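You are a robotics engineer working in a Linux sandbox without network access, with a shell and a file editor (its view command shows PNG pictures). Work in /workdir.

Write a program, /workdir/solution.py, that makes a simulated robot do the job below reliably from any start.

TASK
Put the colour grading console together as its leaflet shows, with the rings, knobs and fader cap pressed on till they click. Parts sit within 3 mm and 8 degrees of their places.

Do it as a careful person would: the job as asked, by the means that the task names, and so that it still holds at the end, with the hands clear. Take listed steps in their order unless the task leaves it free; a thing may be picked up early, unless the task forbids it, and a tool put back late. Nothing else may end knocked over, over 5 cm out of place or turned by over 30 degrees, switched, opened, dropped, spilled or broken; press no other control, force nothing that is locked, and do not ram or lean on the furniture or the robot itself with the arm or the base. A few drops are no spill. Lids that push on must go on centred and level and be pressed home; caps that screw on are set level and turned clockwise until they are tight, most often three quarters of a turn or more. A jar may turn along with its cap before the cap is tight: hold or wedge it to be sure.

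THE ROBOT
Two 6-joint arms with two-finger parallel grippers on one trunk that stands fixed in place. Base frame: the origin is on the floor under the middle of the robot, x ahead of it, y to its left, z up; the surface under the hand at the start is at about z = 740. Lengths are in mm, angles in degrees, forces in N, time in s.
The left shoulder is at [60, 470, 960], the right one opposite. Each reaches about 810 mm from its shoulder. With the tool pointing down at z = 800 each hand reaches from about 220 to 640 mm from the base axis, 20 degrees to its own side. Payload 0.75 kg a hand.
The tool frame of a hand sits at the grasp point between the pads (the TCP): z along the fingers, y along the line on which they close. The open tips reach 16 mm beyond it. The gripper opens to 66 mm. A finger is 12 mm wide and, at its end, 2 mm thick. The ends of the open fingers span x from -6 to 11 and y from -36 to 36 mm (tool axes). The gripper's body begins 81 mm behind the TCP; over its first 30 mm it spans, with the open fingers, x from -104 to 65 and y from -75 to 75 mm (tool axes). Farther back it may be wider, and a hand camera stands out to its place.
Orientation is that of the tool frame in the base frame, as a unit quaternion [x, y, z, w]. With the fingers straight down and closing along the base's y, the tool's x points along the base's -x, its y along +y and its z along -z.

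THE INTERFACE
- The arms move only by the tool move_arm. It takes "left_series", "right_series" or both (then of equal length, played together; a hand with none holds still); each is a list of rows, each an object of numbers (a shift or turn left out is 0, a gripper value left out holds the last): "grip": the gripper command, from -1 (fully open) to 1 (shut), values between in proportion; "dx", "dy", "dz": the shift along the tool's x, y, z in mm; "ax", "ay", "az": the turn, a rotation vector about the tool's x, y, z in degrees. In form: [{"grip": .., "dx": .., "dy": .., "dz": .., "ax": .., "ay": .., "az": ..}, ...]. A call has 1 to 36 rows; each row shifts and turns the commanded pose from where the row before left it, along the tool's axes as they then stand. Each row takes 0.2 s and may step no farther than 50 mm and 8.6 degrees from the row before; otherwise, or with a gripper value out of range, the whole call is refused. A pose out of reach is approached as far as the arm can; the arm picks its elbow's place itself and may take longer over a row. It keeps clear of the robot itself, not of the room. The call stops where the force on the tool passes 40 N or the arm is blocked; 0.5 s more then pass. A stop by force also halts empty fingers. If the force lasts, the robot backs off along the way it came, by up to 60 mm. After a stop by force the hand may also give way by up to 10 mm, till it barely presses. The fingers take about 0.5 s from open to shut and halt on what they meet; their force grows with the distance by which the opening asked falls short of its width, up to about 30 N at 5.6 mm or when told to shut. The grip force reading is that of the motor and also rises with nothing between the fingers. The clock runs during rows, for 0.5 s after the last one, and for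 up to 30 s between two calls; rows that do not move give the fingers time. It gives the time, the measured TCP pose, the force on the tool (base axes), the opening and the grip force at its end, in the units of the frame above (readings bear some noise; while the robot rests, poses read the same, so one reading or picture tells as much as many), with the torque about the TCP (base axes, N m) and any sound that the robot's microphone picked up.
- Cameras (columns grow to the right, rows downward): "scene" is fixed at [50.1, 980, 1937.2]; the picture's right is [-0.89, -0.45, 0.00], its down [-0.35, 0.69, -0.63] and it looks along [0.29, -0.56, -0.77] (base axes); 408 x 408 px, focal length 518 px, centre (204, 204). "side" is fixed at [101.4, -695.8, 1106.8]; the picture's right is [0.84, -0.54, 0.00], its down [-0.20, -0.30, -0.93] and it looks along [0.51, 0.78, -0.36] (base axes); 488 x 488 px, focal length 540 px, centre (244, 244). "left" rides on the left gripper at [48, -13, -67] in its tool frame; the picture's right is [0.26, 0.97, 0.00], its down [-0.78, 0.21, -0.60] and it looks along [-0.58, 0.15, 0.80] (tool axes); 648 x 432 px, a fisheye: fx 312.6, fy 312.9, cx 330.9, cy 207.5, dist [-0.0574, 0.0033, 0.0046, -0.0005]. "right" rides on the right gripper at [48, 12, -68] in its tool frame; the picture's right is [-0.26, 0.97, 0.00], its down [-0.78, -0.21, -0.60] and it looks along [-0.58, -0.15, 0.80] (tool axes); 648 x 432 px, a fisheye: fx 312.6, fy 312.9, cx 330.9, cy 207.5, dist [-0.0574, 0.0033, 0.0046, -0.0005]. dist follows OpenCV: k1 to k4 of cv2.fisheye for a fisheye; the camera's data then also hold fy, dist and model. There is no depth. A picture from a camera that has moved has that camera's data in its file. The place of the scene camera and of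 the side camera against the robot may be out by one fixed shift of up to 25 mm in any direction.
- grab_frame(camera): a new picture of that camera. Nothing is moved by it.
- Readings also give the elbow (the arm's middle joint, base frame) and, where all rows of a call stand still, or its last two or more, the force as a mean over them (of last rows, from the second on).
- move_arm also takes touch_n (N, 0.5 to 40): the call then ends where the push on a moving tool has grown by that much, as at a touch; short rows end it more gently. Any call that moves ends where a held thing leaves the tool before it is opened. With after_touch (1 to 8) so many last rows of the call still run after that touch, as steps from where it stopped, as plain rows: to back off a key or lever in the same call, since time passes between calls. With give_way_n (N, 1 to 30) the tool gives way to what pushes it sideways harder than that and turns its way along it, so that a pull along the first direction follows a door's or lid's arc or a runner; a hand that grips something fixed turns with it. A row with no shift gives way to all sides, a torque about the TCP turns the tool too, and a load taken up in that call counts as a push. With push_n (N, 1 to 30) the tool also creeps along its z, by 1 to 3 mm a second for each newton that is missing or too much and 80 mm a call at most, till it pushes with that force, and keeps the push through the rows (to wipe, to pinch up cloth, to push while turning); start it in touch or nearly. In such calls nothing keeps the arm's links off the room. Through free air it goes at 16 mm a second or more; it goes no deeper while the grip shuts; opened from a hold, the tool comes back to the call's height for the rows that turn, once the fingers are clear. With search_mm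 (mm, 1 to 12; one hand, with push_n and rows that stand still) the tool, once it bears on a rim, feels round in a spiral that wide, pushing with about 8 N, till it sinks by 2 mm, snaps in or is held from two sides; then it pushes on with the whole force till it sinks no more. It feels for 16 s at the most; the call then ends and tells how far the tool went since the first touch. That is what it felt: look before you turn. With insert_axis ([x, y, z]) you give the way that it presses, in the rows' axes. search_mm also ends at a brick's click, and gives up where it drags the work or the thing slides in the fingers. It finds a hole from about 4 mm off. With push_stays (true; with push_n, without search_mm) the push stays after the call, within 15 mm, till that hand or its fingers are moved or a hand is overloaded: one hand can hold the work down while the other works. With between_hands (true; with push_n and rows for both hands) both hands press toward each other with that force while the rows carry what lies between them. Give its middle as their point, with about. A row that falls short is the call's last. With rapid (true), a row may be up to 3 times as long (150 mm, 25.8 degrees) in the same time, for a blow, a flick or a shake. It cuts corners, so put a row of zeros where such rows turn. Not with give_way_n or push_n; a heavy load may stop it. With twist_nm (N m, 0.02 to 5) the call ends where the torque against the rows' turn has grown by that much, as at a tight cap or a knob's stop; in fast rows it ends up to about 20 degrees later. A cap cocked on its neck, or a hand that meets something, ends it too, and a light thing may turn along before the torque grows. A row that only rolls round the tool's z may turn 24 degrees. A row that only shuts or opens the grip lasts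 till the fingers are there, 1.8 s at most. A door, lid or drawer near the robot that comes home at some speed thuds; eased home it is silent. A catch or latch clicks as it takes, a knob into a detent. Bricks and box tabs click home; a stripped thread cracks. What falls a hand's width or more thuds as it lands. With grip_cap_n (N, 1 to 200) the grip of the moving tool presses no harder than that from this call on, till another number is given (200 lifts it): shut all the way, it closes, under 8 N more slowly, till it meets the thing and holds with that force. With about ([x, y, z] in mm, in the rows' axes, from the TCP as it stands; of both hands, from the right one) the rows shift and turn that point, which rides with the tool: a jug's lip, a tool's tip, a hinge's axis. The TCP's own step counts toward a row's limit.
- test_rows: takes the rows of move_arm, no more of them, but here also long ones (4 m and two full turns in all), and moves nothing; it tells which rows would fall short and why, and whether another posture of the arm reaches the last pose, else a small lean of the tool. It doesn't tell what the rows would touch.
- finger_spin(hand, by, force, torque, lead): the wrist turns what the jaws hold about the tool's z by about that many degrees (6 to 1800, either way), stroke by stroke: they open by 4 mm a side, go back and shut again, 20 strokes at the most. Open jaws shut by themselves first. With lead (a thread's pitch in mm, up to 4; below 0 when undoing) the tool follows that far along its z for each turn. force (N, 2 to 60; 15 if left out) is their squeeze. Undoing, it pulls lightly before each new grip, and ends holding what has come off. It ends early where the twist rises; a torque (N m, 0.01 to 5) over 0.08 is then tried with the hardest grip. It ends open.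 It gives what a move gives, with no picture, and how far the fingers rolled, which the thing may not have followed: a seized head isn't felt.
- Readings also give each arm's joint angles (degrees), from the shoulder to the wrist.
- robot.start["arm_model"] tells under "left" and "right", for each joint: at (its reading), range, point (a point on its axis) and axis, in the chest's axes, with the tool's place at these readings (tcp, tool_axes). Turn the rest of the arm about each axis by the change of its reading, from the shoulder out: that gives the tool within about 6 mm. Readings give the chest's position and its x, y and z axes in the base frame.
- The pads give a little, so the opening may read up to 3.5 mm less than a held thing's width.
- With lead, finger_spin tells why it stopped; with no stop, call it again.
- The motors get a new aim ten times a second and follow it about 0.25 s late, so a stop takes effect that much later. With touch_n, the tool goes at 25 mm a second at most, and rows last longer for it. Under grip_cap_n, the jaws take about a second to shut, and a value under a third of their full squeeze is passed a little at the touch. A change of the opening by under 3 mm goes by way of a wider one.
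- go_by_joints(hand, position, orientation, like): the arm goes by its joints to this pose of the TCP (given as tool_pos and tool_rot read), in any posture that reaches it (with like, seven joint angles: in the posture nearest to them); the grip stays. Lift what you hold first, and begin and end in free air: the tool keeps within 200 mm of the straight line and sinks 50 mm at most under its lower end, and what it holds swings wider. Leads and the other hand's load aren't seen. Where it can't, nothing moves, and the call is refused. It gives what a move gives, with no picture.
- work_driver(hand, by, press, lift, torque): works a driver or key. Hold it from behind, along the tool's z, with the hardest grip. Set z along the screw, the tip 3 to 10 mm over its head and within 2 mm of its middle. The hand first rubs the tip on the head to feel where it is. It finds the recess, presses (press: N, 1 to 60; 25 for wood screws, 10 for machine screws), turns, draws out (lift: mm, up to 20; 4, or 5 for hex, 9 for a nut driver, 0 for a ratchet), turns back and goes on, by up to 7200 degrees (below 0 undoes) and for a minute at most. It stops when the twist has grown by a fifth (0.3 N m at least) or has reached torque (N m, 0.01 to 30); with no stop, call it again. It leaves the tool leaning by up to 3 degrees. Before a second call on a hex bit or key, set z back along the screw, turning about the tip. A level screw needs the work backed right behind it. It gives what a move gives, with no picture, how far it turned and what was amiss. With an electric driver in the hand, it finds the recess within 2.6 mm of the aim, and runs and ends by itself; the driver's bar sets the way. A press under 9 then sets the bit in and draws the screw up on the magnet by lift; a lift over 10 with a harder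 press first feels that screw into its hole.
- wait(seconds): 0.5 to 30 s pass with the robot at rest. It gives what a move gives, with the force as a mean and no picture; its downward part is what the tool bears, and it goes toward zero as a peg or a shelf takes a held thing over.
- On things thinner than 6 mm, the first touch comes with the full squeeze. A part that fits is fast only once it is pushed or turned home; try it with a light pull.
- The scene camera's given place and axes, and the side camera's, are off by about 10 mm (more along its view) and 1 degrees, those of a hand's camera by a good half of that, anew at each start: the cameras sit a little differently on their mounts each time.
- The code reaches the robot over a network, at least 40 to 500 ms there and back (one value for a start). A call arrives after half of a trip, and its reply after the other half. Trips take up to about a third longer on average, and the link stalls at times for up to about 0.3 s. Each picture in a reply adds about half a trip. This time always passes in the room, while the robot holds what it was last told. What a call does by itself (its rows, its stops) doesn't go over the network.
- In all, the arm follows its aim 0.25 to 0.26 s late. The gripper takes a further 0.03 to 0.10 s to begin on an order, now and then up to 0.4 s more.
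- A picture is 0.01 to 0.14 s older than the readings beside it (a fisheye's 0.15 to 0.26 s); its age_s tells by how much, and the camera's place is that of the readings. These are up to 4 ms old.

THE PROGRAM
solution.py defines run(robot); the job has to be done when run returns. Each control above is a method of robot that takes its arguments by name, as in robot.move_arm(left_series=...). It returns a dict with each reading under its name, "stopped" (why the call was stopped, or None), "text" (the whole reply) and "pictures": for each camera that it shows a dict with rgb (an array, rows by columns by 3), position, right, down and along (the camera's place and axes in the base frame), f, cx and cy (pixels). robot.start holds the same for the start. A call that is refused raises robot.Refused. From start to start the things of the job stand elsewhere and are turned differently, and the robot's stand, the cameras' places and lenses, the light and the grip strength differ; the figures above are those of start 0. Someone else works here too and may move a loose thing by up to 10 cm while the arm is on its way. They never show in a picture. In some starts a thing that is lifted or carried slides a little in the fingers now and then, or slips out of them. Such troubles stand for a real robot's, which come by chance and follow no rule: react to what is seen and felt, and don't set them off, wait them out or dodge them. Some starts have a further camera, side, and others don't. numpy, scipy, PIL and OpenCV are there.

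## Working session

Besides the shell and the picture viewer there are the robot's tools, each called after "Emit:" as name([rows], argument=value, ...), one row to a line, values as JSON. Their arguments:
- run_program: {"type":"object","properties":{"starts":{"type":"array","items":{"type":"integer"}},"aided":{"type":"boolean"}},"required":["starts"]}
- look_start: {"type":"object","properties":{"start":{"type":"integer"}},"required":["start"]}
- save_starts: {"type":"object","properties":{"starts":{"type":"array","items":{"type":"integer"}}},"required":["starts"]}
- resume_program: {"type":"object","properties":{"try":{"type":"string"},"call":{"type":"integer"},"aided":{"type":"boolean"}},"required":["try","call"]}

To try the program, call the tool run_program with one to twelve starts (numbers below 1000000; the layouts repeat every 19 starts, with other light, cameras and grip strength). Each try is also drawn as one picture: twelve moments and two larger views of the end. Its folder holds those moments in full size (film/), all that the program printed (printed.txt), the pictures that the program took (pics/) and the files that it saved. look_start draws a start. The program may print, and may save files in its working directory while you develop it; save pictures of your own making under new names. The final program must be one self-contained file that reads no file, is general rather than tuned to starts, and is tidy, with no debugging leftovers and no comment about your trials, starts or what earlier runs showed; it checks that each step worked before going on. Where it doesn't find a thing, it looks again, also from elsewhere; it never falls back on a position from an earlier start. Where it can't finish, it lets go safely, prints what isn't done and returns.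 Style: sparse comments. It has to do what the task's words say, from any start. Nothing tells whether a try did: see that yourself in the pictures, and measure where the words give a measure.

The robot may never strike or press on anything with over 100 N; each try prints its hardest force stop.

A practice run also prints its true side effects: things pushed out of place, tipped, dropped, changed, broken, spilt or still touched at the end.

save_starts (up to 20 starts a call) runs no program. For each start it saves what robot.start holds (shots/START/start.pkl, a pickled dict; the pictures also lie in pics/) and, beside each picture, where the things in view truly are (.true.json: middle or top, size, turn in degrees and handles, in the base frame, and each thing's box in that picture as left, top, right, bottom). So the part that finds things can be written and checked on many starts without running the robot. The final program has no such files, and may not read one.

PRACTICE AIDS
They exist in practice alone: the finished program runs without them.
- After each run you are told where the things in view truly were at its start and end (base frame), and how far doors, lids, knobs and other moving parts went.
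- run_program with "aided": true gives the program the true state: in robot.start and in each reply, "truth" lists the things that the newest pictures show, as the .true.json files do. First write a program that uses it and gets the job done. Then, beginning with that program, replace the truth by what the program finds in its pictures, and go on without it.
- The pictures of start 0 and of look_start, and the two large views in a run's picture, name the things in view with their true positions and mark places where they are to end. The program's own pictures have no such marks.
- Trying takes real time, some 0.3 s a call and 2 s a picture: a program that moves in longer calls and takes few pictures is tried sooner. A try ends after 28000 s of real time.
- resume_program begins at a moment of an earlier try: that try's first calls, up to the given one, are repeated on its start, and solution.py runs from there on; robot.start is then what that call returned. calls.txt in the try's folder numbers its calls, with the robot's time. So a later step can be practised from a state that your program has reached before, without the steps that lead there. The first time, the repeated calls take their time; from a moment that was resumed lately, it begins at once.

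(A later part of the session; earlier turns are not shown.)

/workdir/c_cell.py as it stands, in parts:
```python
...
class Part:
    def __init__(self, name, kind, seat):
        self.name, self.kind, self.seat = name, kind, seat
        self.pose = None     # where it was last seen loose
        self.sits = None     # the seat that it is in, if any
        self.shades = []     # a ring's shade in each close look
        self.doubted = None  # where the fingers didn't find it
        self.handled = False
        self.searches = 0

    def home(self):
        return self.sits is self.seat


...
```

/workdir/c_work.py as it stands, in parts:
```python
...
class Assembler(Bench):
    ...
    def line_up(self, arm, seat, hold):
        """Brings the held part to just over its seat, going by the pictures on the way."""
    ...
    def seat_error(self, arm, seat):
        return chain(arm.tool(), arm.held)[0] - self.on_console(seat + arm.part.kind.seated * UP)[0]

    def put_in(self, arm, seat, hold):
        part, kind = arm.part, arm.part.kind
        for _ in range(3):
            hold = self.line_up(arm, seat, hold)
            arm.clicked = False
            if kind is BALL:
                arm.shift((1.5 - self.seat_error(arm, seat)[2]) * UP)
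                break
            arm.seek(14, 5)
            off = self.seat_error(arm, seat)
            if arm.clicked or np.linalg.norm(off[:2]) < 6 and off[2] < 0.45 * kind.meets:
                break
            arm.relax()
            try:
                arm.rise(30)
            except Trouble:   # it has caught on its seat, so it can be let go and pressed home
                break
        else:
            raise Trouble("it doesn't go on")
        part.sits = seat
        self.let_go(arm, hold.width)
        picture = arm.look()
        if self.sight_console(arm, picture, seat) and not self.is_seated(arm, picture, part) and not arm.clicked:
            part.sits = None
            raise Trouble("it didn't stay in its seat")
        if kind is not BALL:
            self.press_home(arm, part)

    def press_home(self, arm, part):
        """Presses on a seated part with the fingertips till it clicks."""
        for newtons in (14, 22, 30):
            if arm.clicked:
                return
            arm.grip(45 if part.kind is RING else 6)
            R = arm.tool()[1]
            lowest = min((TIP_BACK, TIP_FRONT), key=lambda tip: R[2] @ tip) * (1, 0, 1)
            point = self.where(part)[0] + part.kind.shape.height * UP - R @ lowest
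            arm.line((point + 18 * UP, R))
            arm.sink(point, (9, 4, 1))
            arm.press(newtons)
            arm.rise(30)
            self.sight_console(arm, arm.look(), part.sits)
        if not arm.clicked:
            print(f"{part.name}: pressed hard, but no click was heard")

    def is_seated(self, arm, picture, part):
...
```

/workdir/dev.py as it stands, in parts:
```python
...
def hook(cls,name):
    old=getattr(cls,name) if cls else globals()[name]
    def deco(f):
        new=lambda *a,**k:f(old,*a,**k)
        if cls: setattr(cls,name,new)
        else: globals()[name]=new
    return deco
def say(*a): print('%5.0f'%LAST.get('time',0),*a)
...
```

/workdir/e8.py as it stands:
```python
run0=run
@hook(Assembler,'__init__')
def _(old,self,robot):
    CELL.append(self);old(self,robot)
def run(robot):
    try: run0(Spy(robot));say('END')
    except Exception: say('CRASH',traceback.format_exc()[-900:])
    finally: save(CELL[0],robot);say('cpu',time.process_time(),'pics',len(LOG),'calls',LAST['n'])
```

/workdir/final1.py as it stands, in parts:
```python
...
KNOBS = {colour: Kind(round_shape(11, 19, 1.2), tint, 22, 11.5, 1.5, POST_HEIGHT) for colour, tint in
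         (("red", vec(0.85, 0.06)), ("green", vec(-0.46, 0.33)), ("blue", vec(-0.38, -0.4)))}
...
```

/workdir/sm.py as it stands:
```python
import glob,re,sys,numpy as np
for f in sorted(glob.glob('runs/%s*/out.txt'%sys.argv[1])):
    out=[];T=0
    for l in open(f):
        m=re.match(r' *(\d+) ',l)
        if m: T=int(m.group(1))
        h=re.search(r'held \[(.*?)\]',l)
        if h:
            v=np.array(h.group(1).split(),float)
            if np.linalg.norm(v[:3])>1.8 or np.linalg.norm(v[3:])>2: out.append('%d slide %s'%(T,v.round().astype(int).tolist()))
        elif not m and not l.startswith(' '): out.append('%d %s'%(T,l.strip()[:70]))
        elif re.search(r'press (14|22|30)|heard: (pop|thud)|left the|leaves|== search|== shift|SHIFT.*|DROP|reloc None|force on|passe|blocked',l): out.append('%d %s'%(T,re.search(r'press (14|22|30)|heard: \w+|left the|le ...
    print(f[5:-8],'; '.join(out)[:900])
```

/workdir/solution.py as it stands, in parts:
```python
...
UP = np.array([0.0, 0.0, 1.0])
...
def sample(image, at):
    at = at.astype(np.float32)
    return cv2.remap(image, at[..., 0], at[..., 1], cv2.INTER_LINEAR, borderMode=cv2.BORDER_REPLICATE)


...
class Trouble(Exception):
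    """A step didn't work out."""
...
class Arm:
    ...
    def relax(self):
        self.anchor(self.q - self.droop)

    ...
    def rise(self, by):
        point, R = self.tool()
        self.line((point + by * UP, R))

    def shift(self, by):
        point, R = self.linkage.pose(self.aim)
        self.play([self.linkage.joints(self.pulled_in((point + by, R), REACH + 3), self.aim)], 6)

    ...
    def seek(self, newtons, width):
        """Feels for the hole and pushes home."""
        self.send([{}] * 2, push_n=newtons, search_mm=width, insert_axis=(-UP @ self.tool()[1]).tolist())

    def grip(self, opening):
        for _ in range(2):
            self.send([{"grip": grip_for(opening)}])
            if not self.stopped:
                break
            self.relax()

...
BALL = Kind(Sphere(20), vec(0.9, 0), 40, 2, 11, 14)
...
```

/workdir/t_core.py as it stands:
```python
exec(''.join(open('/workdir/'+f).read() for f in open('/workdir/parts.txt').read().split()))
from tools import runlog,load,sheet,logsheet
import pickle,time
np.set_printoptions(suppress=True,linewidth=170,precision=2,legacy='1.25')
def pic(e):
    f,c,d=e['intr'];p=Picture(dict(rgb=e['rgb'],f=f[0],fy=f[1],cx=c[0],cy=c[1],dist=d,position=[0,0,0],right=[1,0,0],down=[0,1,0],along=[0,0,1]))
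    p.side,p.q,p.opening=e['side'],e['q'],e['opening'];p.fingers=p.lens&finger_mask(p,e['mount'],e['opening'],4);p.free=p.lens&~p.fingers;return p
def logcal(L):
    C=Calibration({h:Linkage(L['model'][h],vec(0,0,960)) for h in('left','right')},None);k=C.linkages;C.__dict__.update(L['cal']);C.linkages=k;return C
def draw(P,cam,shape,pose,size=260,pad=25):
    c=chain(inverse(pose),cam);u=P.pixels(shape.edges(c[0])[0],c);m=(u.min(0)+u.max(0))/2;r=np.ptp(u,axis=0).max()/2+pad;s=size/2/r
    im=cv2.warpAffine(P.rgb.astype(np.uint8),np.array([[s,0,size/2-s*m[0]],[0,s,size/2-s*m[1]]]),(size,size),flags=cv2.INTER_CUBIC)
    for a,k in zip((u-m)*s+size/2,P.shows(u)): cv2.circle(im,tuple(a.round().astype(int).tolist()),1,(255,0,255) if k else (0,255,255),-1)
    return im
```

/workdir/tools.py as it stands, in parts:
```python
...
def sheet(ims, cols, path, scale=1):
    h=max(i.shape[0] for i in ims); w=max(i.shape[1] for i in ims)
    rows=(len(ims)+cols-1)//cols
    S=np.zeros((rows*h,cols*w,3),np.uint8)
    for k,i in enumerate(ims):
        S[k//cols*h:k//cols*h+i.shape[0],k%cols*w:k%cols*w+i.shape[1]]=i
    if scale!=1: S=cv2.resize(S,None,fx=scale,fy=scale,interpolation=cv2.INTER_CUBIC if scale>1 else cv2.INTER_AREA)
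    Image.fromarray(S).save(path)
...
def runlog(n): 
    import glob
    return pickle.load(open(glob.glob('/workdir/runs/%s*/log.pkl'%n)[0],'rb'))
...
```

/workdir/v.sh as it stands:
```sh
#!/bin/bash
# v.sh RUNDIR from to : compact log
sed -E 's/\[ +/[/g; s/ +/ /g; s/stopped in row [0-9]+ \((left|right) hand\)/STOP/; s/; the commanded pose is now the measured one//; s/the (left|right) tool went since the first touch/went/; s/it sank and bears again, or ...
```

```bash
cd /workdir && python - <<'E'
s=open('c_cell.py').read()
s=s.replace('''        self.shades = []     # a ring's''','''        self.fast = False    # whether it has clicked there
        self.shades = []     # a ring's''')
s=s.replace("return self.sits is self.seat\n","return self.sits is self.seat and (self.fast or self.kind is BALL)\n")
open('c_cell.py','w').write(s)
s=open('c_work.py').read()
s=s.replace('''        part.sits = seat
        self.let_go''','''        part.sits, part.fast = seat, arm.clicked
        self.let_go''')
s=s.replace('''            if arm.clicked:
                return
            arm.grip(45''','''            if arm.clicked:
                break
            arm.grip(45''')
s=s.replace('''        if not arm.clicked:
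            print(f"{part.name}: pressed hard, but no click was heard")
''','''        part.fast = arm.clicked
        if not part.fast:
            raise Trouble("it doesn't click")
''')
open('c_work.py','w').write(s)
E
cat > e13.py <<'E'
# deaf during the first insertion of two random parts
import random
DEAF=set(random.Random().sample(['black ring','white ring','grey ring'],1)+random.Random().sample(['red knob','green knob','blue knob','fader cap'],1));NOW=[]
@hook(Assembler,'put_in')
def _(old,self,arm,seat,hold):
    n=arm.part.name
    if n in DEAF: DEAF.discard(n);NOW.append(1);say('SHIFT deaf',n)
    try: return old(self,arm,seat,hold)
    finally: NOW.clear()
@hook(Arm,'listen')
def _(old,self,reply):
    if not NOW: old(self,reply)
E
./mk.sh "e8.py e13.py" && python chk.py solution.py | head -3
```

```text
undefined {}
unused [] []
attrs? []
```

Emit:
run_program(starts=[165,166,167,168])

```text
start 165: the program ran to its end; ended at 721 s after 541 calls; force stops 1, the hardest at 40 N; side effects: none; picture: runs/022_start165/film.png
truly, at the start (base frame, mm): grading console case middle [537.0, -87.0, 763.0], turned -77.0 degrees; trackball middle [391.0, 128.0, 765.0], turned -89.0 degrees; trackball middle [461.0, 130.0, 765.0], turned -89.0 degrees; trackball middle [531.0, 131.0, 765.0], turned -89.0 degrees; black trackball ring middle [613.0, -307.0, 749.0], turned 73.0 degrees; grey trackball ring middle [320.0, -198.0, 749.0], turned 74.0 degrees; white trackball ring middle [447.0, -331.0, 749.0], turned 124.0 degrees; red trim knob middle [488.0, 190.0, 749.0], turned 105.0 degrees; green trim knob middle [620.0, 181.0, 749.0], turned 81.0 degrees; blue trim knob middle [374.0, 61.0, 749.0], turned 51.0 degrees; yellow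 fader cap middle [633.0, 138.0, 749.0], turned 14.0 degrees; ball rest middle [461.0, 130.0, 744.0], turned -89.0 degrees; brass thumb nut middle [440.0, -475.0, 747.0], turned 90.0 degrees; brass thumb nut middle [500.0, -475.0, 747.0], turned 90.0 degrees; red film gate middle [575.0, -468.0, 760.0], turned -5.0 degrees; white guide roller middle [433.0, -540.0, 752.0], turned -90.0 degrees
truly, at the end (base frame, mm): grading console case middle [534.0, -86.0, 763.0], turned -76.0 degrees; trackball middle [506.0, -93.0, 783.0], turned -103.0 degrees; trackball middle [529.0, -185.0, 783.0], turned -47.0 degrees; trackball middle [482.0, -1.0, 783.0], turned -98.0 degrees; black trackball ring middle [482.0, -1.0, 781.0], turned 106.0 degrees; grey trackball ring middle [505.0, -93.0, 781.0], turned 60.0 degrees; white trackball ring middle [529.0, -185.0, 781.0], turned 136.0 degrees; red trim knob middle [556.0, 41.0, 784.0], turned 99.0 degrees; green trim knob middle [556.0, 4.0, 783.0], turned 68.0 degrees; blue trim knob middle [374.0, 61.0, 749.0], turned 51.0 degrees; yellow fader cap middle [633.0, 138.0, 749.0], turned 14.0 degrees; white guide roller middle [433.0, -540.0, 752.0], turned -90.0 degrees; brass thumb nut middle [440.0, -475.0, 747.0], turned 90.0 degrees; white guide roller middle [491.0, -540.0, 752.0], turned -90.0 degrees; brass thumb nut middle [500.0, -475.0, 747.0], turned 90.0 degrees; steel sprocket middle [556.0, -540.0, 752.0], turned -65.0 degrees

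start 166: the program ran to its end; ended at 792 s after 655 calls; force stops 4, the hardest at 40 N; side effects: none; picture: runs/022_start166/film.png
truly, at the start (base frame, mm): grading console case middle [540.0, -93.0, 763.0], turned -101.0 degrees; trackball middle [460.0, 122.0, 765.0], turned -87.0 degrees; trackball middle [530.0, 126.0, 765.0], turned -87.0 degrees; trackball middle [600.0, 129.0, 765.0], turned -87.0 degrees; black trackball ring middle [629.0, -321.0, 749.0], turned 68.0 degrees; grey trackball ring middle [390.0, -324.0, 749.0], turned 99.0 degrees; white trackball ring middle [487.0, -326.0, 749.0], turned 81.0 degrees; red trim knob middle [523.0, 213.0, 749.0], turned 79.0 degrees; green trim knob middle [643.0, 187.0, 749.0], turned 73.0 degrees; blue trim knob middle [384.0, 110.0, 749.0], turned 82.0 degrees; yellow fader cap middle [601.0, 230.0, 749.0], turned -12.0 degrees
truly, at the end (base frame, mm): grading console case middle [537.0, -91.0, 763.0], turned -100.0 degrees; trackball middle [491.0, -179.0, 783.0], turned -101.0 degrees; trackball middle [508.0, -86.0, 783.0], turned -101.0 degrees; trackball middle [524.0, 8.0, 783.0], turned -96.0 degrees; black trackball ring middle [524.0, 8.0, 781.0], turned 100.0 degrees; grey trackball ring middle [508.0, -85.0, 781.0], turned 117.0 degrees; white trackball ring middle [491.0, -179.0, 781.0], turned 97.0 degrees; red trim knob middle [609.0, 17.0, 784.0], turned 76.0 degrees; green trim knob middle [600.0, -31.0, 784.0], turned 20.0 degrees; blue trim knob middle [592.0, -78.0, 784.0], turned 58.0 degrees; yellow fader cap middle [570.0, -206.0, 784.0], turned -100.0 degrees; white guide roller middle [433.0, -540.0, 752.0], turned -90.0 degrees; brass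 thumb nut middle [440.0, -475.0, 747.0], turned 90.0 degrees; white guide roller middle [491.0, -540.0, 752.0], turned -90.0 degrees; brass thumb nut middle [500.0, -475.0, 747.0], turned 90.0 degrees; steel sprocket middle [556.0, -540.0, 752.0], turned -65.0 degrees

start 167: the program ran to its end; ended at 681 s after 554 calls; force stops 1, the hardest at 40 N; side effects: none; picture: runs/022_start167/film.png
truly, at the start (base frame, mm): grading console case middle [502.0, -99.0, 763.0], turned -87.0 degrees; trackball middle [382.0, 111.0, 765.0], turned -83.0 degrees; trackball middle [452.0, 119.0, 765.0], turned -83.0 degrees; trackball middle [521.0, 128.0, 765.0], turned -83.0 degrees; black trackball ring middle [693.0, -286.0, 749.0], turned 69.0 degrees; grey trackball ring middle [316.0, -211.0, 749.0], turned 87.0 degrees; white trackball ring middle [589.0, -312.0, 749.0], turned 61.0 degrees; red trim knob middle [502.0, 200.0, 749.0], turned 100.0 degrees; green trim knob middle [628.0, 87.0, 749.0], turned 90.0 degrees; blue trim knob middle [545.0, 236.0, 749.0], turned 88.0 degrees; yellow fader cap middle [679.0, 134.0, 749.0], turned -12.0 degrees; ball rest middle [452.0, 119.0, 744.0], turned -83.0 degrees
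truly, at the end (base frame, mm): grading console case middle [501.0, -99.0, 763.0], turned -87.0 degrees; trackball middle [476.0, -195.0, 783.0], turned -110.0 degrees; trackball middle [471.0, -100.0, 783.0], turned -94.0 degrees; trackball middle [466.0, -6.0, 783.0], turned -98.0 degrees; black trackball ring middle [466.0, -5.0, 781.0], turned 102.0 degrees; grey trackball ring middle [471.0, -100.0, 781.0], turned 84.0 degrees; white trackball ring middle [476.0, -195.0, 781.0], turned 77.0 degrees; red trim knob middle [547.0, 22.0, 784.0], turned 77.0 degrees; green trim knob middle [549.0, -26.0, 784.0], turned 71.0 degrees; blue trim knob middle [552.0, -74.0, 784.0], turned 34.0 degrees; yellow fader cap middle [559.0, -204.0, 784.0], turned -87.0 degrees; brass thumb nut middle [440.0, -475.0, 747.0], turned 90.0 degrees; white guide roller middle [433.0, -540.0, 752.0], turned -90.0 degrees; white guide roller middle [491.0, -540.0, 752.0], turned -90.0 degrees; brass thumb nut middle [500.0, -475.0, 747.0], turned 90.0 degrees; steel sprocket middle [556.0, -540.0, 752.0], turned -65.0 degrees

start 168: the program ran to its end; ended at 839 s after 596 calls; force stops 0; side effects: none; picture: runs/022_start168/film.png
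truly, at the start (base frame, mm): grading console case middle [514.0, -94.0, 763.0], turned -86.0 degrees; trackball middle [433.0, 112.0, 765.0], turned -85.0 degrees; trackball middle [503.0, 118.0, 765.0], turned -85.0 degrees; trackball middle [573.0, 124.0, 765.0], turned -85.0 degrees; black trackball ring middle [613.0, -331.0, 749.0], turned 94.0 degrees; grey trackball ring middle [443.0, -341.0, 749.0], turned 87.0 degrees; white trackball ring middle [533.0, -333.0, 749.0], turned 83.0 degrees; red trim knob middle [521.0, 219.0, 749.0], turned 97.0 degrees; green trim knob middle [645.0, 168.0, 749.0], turned 103.0 degrees; blue trim knob middle [352.0, 88.0, 749.0], turned 89.0 degrees; yellow fader cap middle [616.0, 223.0, 749.0], turned -21.0 degrees; ball rest middle [503.0, 118.0, 744.0], turned -85.0 degrees
truly, at the end (base frame, mm): grading console case middle [513.0, -95.0, 763.0], turned -86.0 degrees; trackball middle [490.0, -192.0, 783.0], turned -110.0 degrees; trackball middle [483.0, -97.0, 783.0], turned -98.0 degrees; trackball middle [476.0, -2.0, 783.0], turned -99.0 degrees; black trackball ring middle [476.0, -2.0, 781.0], turned 128.0 degrees; grey trackball ring middle [483.0, -97.0, 781.0], turned 109.0 degrees; white trackball ring middle [490.0, -192.0, 781.0], turned 99.0 degrees; red trim knob middle [556.0, 27.0, 784.0], turned 82.0 degrees; green trim knob middle [560.0, -21.0, 784.0], turned 51.0 degrees; blue trim knob middle [563.0, -69.0, 784.0], turned 67.0 degrees; yellow fader cap middle [572.0, -199.0, 784.0], turned -86.0 degrees; white guide roller middle [433.0, -540.0, 752.0], turned -90.0 degrees; brass thumb nut middle [440.0, -475.0, 747.0], turned 90.0 degrees; white guide roller middle [491.0, -540.0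, 752.0], turned -90.0 degrees; brass thumb nut middle [500.0, -475.0, 747.0], turned 90.0 degrees; steel sprocket middle [556.0, -540.0, 752.0], turned -65.0 degrees
```

```bash
cd /workdir && python sm.py 022 | sed -E 's/stopped in row [0-9]+ \((left|right) hand\): the force[^;]*/STOP/g; s/ +/ /g' | cut -c1-900; ./v.sh 022_start165 0 9999 170 | awk '/deaf green/{p=1} p' | head -70
```

```text
022_start165 266 SHIFT deaf black ring; 294 press 14; 306 press 22; 317 force on; 317 black ring: STOP; 333 heard: pop; 487 SHIFT deaf green knob; 504 heard: pop; 522 heard: pop; 554 green knob: it didn't stay in its seat; 557 search green knob; 713 Stopped: the green knob is nowhere to be seen; 713 Not done: green knob, blue knob, fader cap
022_start166 244 SHIFT deaf black ring; 268 press 14; 281 press 22; 292 force on; 292 black ring: STOP; 315 heard: pop; 327 heard: snap; 467 red knob: it doesn't go on; 571 SHIFT deaf green knob; 584 heard: snap; 596 press 14; 610 press 22; 621 force on; 621 green knob: STOP; 638 heard: pop; 788 The console is assembled.
022_start167 255 SHIFT deaf grey ring; 282 press 14; 293 press 22; 304 press 30; 307 grey ring: it doesn't click; 322 heard: pop; 390 SHIFT deaf red knob; 420 press 14; 432 press 22; 442 force on; 442 red knob: STOP; 458 heard: pop; 676 The console is assembled.
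022_start168 292 SHIFT deaf grey ring; 336 press 14; 349 press 22; 362 press 30; 365 grey ring: it doesn't click; 382 heard: pop; 512 press 14; 728 SHIFT deaf fader cap; 759 press 14; 772 press 22; 785 press 30; 788 fader cap: it doesn't click; 805 heard: pop; 834 The console is assembled.
 487 SHIFT deaf green knob
 491 #83 held [-0.3 -0.3 0.1 -0.0 -0.0 -0.0 ] share 0.57 op 21.0
 491 #83 con [0.6 -0.9 -0.3 0.1] hits 151 0.95 part off [-1.6 2.2 47.2]
 496 #84 held [-0.1 0.1 0.2 -0.0 -0.0 -0.0 ] share 0.60 op 21.0
 496 #84 con [-0.4 -0.6 -0.1 -0.1] hits 114 0.90 part off [-0.1 -0.0 16.9]
 496 seek (14, 5) call 403
 501 l went: [2.6, -4.2, -6.5] | heard: snap | STOP: sank op 20.1 at [565.0 -1.0 785.5] F [-10.9 8.3 0.8]
 501 seat error [3.7 -5.2 -3.6] False
 504 l heard: pop op 20.1 at [564.4 -1.3 811.3] F [15.6 -14.5 -5.2]
 507 #85 held [0.0 0.0 0.0 0.0 0.0 0.0] share 0.43 op 20.1
 507 #85 con [-0.6 0.5 0.0 0.5] hits 146 0.90 part off [3.4 -1.5 53.1]
 514 #86 held [0.0 0.0 0.0 0.0 0.0 0.0] share 0.50 op 20.1
 514 #86 con [-1.0 0.9 0.2 -0.0 ] hits 114 0.91 part off [0.7 -2.1 17.1]
 515 seek (14, 5) call 417
 519 l went: [1.9, -2.5, -3.8] | heard: snap | STOP: sank op 19.5 at [564.4 -2.2 782.7] F [-9.3 7.9 2.1]
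 519 seat error [5.0 -8.1 -6.3] False
 522 l heard: pop op 19.5 at [560.8 -0.3 804.8] F [8.5 -7.1 -7.2]
 524 #87 held [0.0 0.0 0.0 0.0 0.0 0.0] share 0.00 op 19.5
 524 #87 con [-1.9 1.2 -0.2 0.6] hits 149 0.92 part off [-0.6 -2.5 54.6]
 531 #88 held [0.0 0.0 0.0 0.0 0.0 0.0] share 0.00 op 19.5
 531 #88 con [-0.9 -0.2 0.1 0.0 ] hits 94 0.80 part off [-1.1 2.0 7.0 ]
 532 seek (14, 5) call 431
 550 l went: [-8.8, 2.6, -11.6] | STOP: sank op 19.1 at [551.5 7.5 783.1] F [15.3 -12.4 3.3]
 550 seat error [-5.2 0.9 -6.0 ] False
 554 #89 con [-0.1 0.8 0.5 0.0 ] hits 167 0.94 part off 
 554 #89 seated green knob False
green knob: it didn't stay in its seat
 557 == search green knob call 439
 560 #90 con [0.5 1.5 -0.2 0.1] hits 149 0.78 part off 
 564 #91 con [0.1 1.6 -2.0 -0.1] hits 180 0.77 part off 
 568 #92 con [1.5 -2.8 4.8 -0.0 ] hits 133 0.77 part off 
 571 #93 con False part off 
 577 #94 con False part off 
 581 #95 con False part off 
 587 #96 con [-0.4 -0.2 -1.2 0.0 ] hits 138 0.92 part off 
 591 #97 con False part off 
 600 #98 con [1.4 -0.3 0.7 -0.1] hits 129 0.79 part off 
 603 #99 con [-0.1 1.6 0.2 0.1] hits 174 0.78 part off 
 607 #100 con [-1.9 -2.3 -1.3 -0.1] hits 162 0.88 part off 
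 610 #101 con False part off 
 616 #102 con False part off 
 622 #103 con [2.3 1.9 0.6 -0.1] hits 108 0.87 part off 
 626 #104 con [-2.2 -2.8 -1.2 0.1] hits 129 0.79 part off 
 630 #105 con False part off 
 640 #106 con [-1.3 3.0 -0.9 -0.0 ] hits 140 0.80 part off 
 643 #107 con [0.6 1.1 -2.3 0.0 ] hits 182 0.77 part off 
 647 #108 con [1.4 -2.6 5.7 0.0 ] hits 141 0.80 part off 
 650 #109 con False part off 
 657 #110 con False part off 
 663 #111 con False part off 
 669 #112 con [-0.3 0.1 -1.6 0.0 ] hits 138 0.93 part off 
 673 #113 con False part off 
 682 #114 con [1.2 -0.1 0.4 -0.0 ] hits 126 0.77 part off 
 686 #115 con [0.5 2.2 1.0 -0.1] hits 168 0.75 part off 
 690 #116 con [-2.2 -3.0 -2.1 0.0 ] hits 165 0.85 part off 
 693 #117 con False part off 
 700 #118 con False part off 
 706 #119 con [1.9 1.9 1.3 -0.1] hits 105 0.88 part off 
 710 #120 con [-2.3 -3.1 -1.7 0.1] hits 125 0.79 part off 
 713 #121 con False part off 
Stopped: the green knob is nowhere to be seen
Not done: green knob, blue knob, fader cap
 721 END
 721 cpu 73.631572815 pics 122 calls 541
```

```bash
cd /workdir && ./v.sh 022_start166 385 530 170 | grep -v "bottom\|reloc"; python - <<'E'
from t_l import *
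ims=[]
for r,idx in (('022_start165',(84,85,86,87,88)),):
    L=runlog(r)['log']
    for i in idx:
        e=L[i];ims.append(draw(pic(e),e['mount'],KNOBS['green'].shape,e['held'],240,55))
L=runlog('022_start166')['log']
idx=[i for i,e in enumerate(L) if e['tag'].startswith('red kno') and 'line_up' in e['tag']];print(idx)
for i in idx[1:6]:
    e=L[i];ims.append(draw(pic(e),e['mount'],KNOBS['red'].shape,e['held'],240,55))
sheet(ims,5,'tmp/a.png')
E
```

```text
 385 #68 held [0.1 0.1 -0.4 -0.0 0.0 -0.0 ] share 0.67 op 56.4
 385 #68 con [0.9 -0.7 0.2 0.0 ] hits 69 0.81 part off [0.6 0.0 47.0 ]
 390 #69 held [0.0 -0.1 -0.4 0.1 -0.2 0.0 ] share 0.77 op 56.4
 390 #69 con [-1.1 -0.0 -1.1 0.1] hits 73 0.78 part off [0.9 0.1 11.9]
 390 seek (14, 5) call 331
 393 r went: [-0.5, -0.4, -0.8] | heard: snap | STOP: sank op 56.3 at [493.3 -181.0 790.7] F [4.6 1.7 3.7]
 393 seat error [1.1 0.3 1.4] True
 397 #70 con [0.6 0.8 0.8 -0.2] hits 101 0.83 part off 
 397 exam [0.1 -0.1 0.3] mis 0.29
 397 #70 seated white ring True
 397 == install red knob call 337
 397 leg left cost 37 tilt 44 w 22 head 137 127 [542.0 202.3 740.4] -> [617.2 14.0 771.5] 0.8s
 406 leg left cost 37 tilt 44 w 22 head 137 127 [476.6 235.8 738.3] -> [617.2 14.0 771.5] 0.6s
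 420 #74 held [-0.3 0.7 -0.4 0.0 -0.0 0.0 ] share 0.63 op 20.9
 425 #75 held [0.3 -0.9 -0.0 -0.0 -0.1 -0.0 ] share 0.44 op 20.9
 425 #75 con [-1.0 -0.9 0.2 0.0 ] hits 210 0.93 part off [-4.9 2.5 40.8]
 430 #76 held [0.1 0.0 -0.3 -0.0 -0.1 -0.0 ] share 0.54 op 20.9
 430 #76 con [-0.1 -0.1 -0.3 -0.0 ] hits 187 0.84 part off [0.2 -1.3 18.0 ]
 430 seek (14, 5) call 364
 436 l went: [2.6, -3.3, -7.3] | STOP: sank op 20.6 at [614.9 15.0 789.1] F [-1.8 2.5 3.8]
 436 seat error [4.2 -5.2 2.6] False
 441 #77 held [0.0 0.0 0.0 0.0 0.0 0.0] share 0.00 op 20.6
 441 #77 con [0.0 0.2 0.1 0.0 ] hits 200 0.92 part off [-0.1 -0.7 53.8]
 446 #78 held [0.0 0.0 0.0 0.0 0.0 0.0] share 0.00 op 20.6
 446 #78 con [0.1 -0.3 0.1 -0.1] hits 181 0.81 part off [0.1 2.2 14.9]
 447 seek (14, 5) call 377
 452 l went: [1.5, -4.5, -12.5] | STOP: sank op 20.1 at [614.9 14.3 785.7] F [-0.5 0.0 1.8]
 452 seat error [4.4 -5.8 -0.9] False
 457 #79 held [0.0 0.0 0.0 0.0 0.0 0.0] share 0.00 op 20.1
 457 #79 con [-3.2 2.4 -0.0 0.8] hits 199 0.93 part off [2.8 -2.7 56.3]
 462 #80 held [0.0 0.0 0.0 0.0 0.0 0.0] share 0.35 op 20.1
 462 #80 con [0.1 -0.0 -0.1 -0.0 ] hits 180 0.80 part off [0.6 -0.0 15.7]
 462 seek (14, 5) call 389
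 467 l went: [2.6, -4.1, -10.4] | STOP: sank op 20.1 at [612.5 16.2 785.3] F [-0.4 0.7 1.6]
 467 seat error [4.9 -6.2 -1.3] False
red knob: it doesn't go on
 476 #81 held [0.0 0.0 0.0 0.0 0.0 0.0] share 0.00 op 20.1
 482 press 2 [1.3 0.2 0.2] False
 487 leg left cost 35 tilt 44 w 22 head 137 127 [477.6 234.4 738.1] -> [613.1 15.3 771.5] 0.7s
 501 #84 held [0.1 0.2 -0.0 0.0 -0.0 0.0 ] share 0.64 op 20.7
 506 #85 held [0.3 -0.3 -0.2 -0.0 -0.1 -0.0 ] share 0.64 op 20.6
 506 #85 con [-2.6 1.9 0.5 0.7] hits 199 0.90 part off [-0.5 0.6 40.8]
 513 #86 held [0.0 0.0 -0.2 -0.0 -0.1 -0.0 ] share 0.72 op 20.6
 513 #86 con [-0.2 -0.1 -0.3 0.0 ] hits 197 0.86 part off [0.5 0.2 18.0 ]
 513 seek (14, 5) call 431
 516 l went: [0.7, -0.6, -1.0] | heard: snap | STOP: sank op 20.6 at [606.1 23.4 785.9] F [-1.5 1.1 3.6]
 516 seat error [1.4 -1.2 -0.1] True
 520 #87 con [0.4 -0.3 -0.2 -0.1] hits 226 0.91 part off 
 520 #87 seated red knob True
 520 == install green knob call 437
 520 leg left cost 9 tilt 23 w 22 head 141 107 [648.2 190.8 738.0 ] -> [340.0 0.0 738.0] relay 0.9s
[75, 76, 77, 78, 79, 80, 85, 86]
```

View /workdir/tmp/a.png

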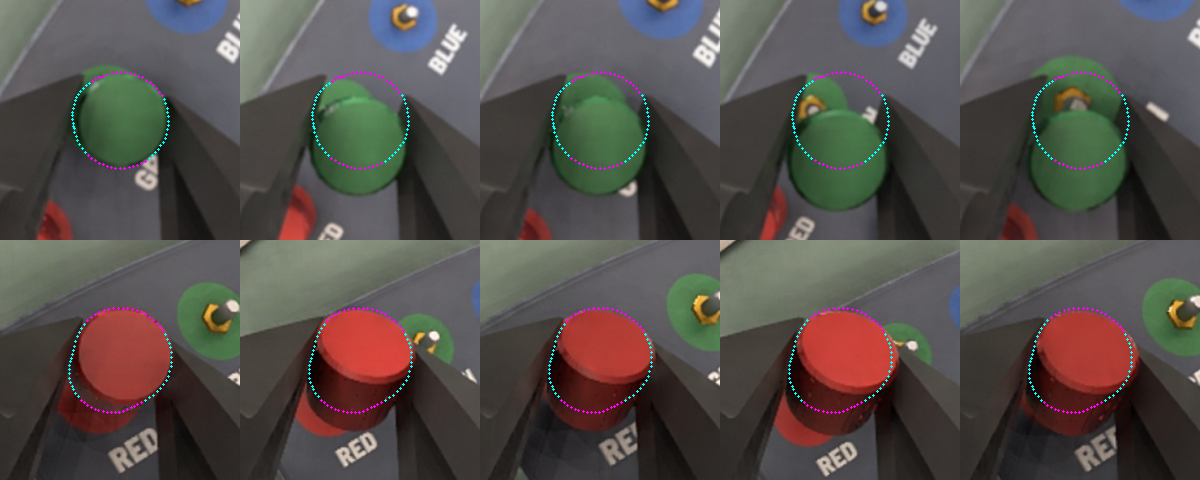

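```bash
cd /workdir && python - <<'E'
s=open('c_work.py').read()
a=s.index('    def put_in(');b=s.index('        part.sits, part.fast = seat, arm.clicked')
s=s[:a]+'''    def push_on(self, arm, seat):
        """Pushes the held part onto its seat, far enough to be let go there."""
        arm.seek(14, 5)
        off = self.seat_error(arm, seat)
        if arm.clicked or np.linalg.norm(off[:2]) < 9 and off[2] < 0.45 * arm.part.kind.meets:
            return
        arm.relax()
        try:
            arm.rise(30)
        except Trouble:   # it has caught on its seat
            return
        raise Trouble("it doesn't go on")

    def put_in(self, arm, seat, hold):
        part, kind = arm.part, arm.part.kind
        hold = self.line_up(arm, seat, hold)
        arm.clicked = False
        if kind is BALL:
            arm.shift((1.5 - self.seat_error(arm, seat)[2]) * UP)
        else:
            self.push_on(arm, seat)
'''+s[b:]
s=s.replace("for newtons in (14, 22, 30):","for newtons in (14, 20, 26):")
open('c_work.py','w').write(s)
E
sed -n '/def seat_error/,/def is_seated/p' c_work.py
cat $(cat parts.txt) > solution.py; python -m py_compile solution.py; python chk.py solution.py; cp solution.py final2.py
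```

```text
    def seat_error(self, arm, seat):
        return chain(arm.tool(), arm.held)[0] - self.on_console(seat + arm.part.kind.seated * UP)[0]

    def push_on(self, arm, seat):
        """Pushes the held part onto its seat, far enough to be let go there."""
        arm.seek(14, 5)
        off = self.seat_error(arm, seat)
        if arm.clicked or np.linalg.norm(off[:2]) < 9 and off[2] < 0.45 * arm.part.kind.meets:
            return
        arm.relax()
        try:
            arm.rise(30)
        except Trouble:   # it has caught on its seat
            return
        raise Trouble("it doesn't go on")

    def put_in(self, arm, seat, hold):
        part, kind = arm.part, arm.part.kind
        hold = self.line_up(arm, seat, hold)
        arm.clicked = False
        if kind is BALL:
            arm.shift((1.5 - self.seat_error(arm, seat)[2]) * UP)
        else:
            self.push_on(arm, seat)
        part.sits, part.fast = seat, arm.clicked
        self.let_go(arm, hold.width)
        picture = arm.look()
        if self.sight_console(arm, picture, seat) and not self.is_seated(arm, picture, part) and not arm.clicked:
            part.sits = None
            raise Trouble("it didn't stay in its seat")
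        if kind is not BALL:
            self.press_home(arm, part)

    def press_home(self, arm, part):
        """Presses on a seated part with the fingertips till it clicks."""
        for newtons in (14, 20, 26):
            if arm.clicked:
                break
            arm.grip(45 if part.kind is RING else 6)
            R = arm.tool()[1]
            lowest = min((TIP_BACK, TIP_FRONT), key=lambda tip: R[2] @ tip) * (1, 0, 1)
            point = self.where(part)[0] + part.kind.shape.height * UP - R @ lowest
            arm.line((point + 18 * UP, R))
            arm.sink(point, (9, 4, 1))
            arm.press(newtons)
            arm.rise(30)
            self.sight_console(arm, arm.look(), part.sits)
        part.fast = arm.clicked
        if not part.fast:
            raise Trouble("it doesn't click")

    def is_seated(self, arm, picture, part):
undefined {}
unused ['run'] []
attrs? []
long []
```

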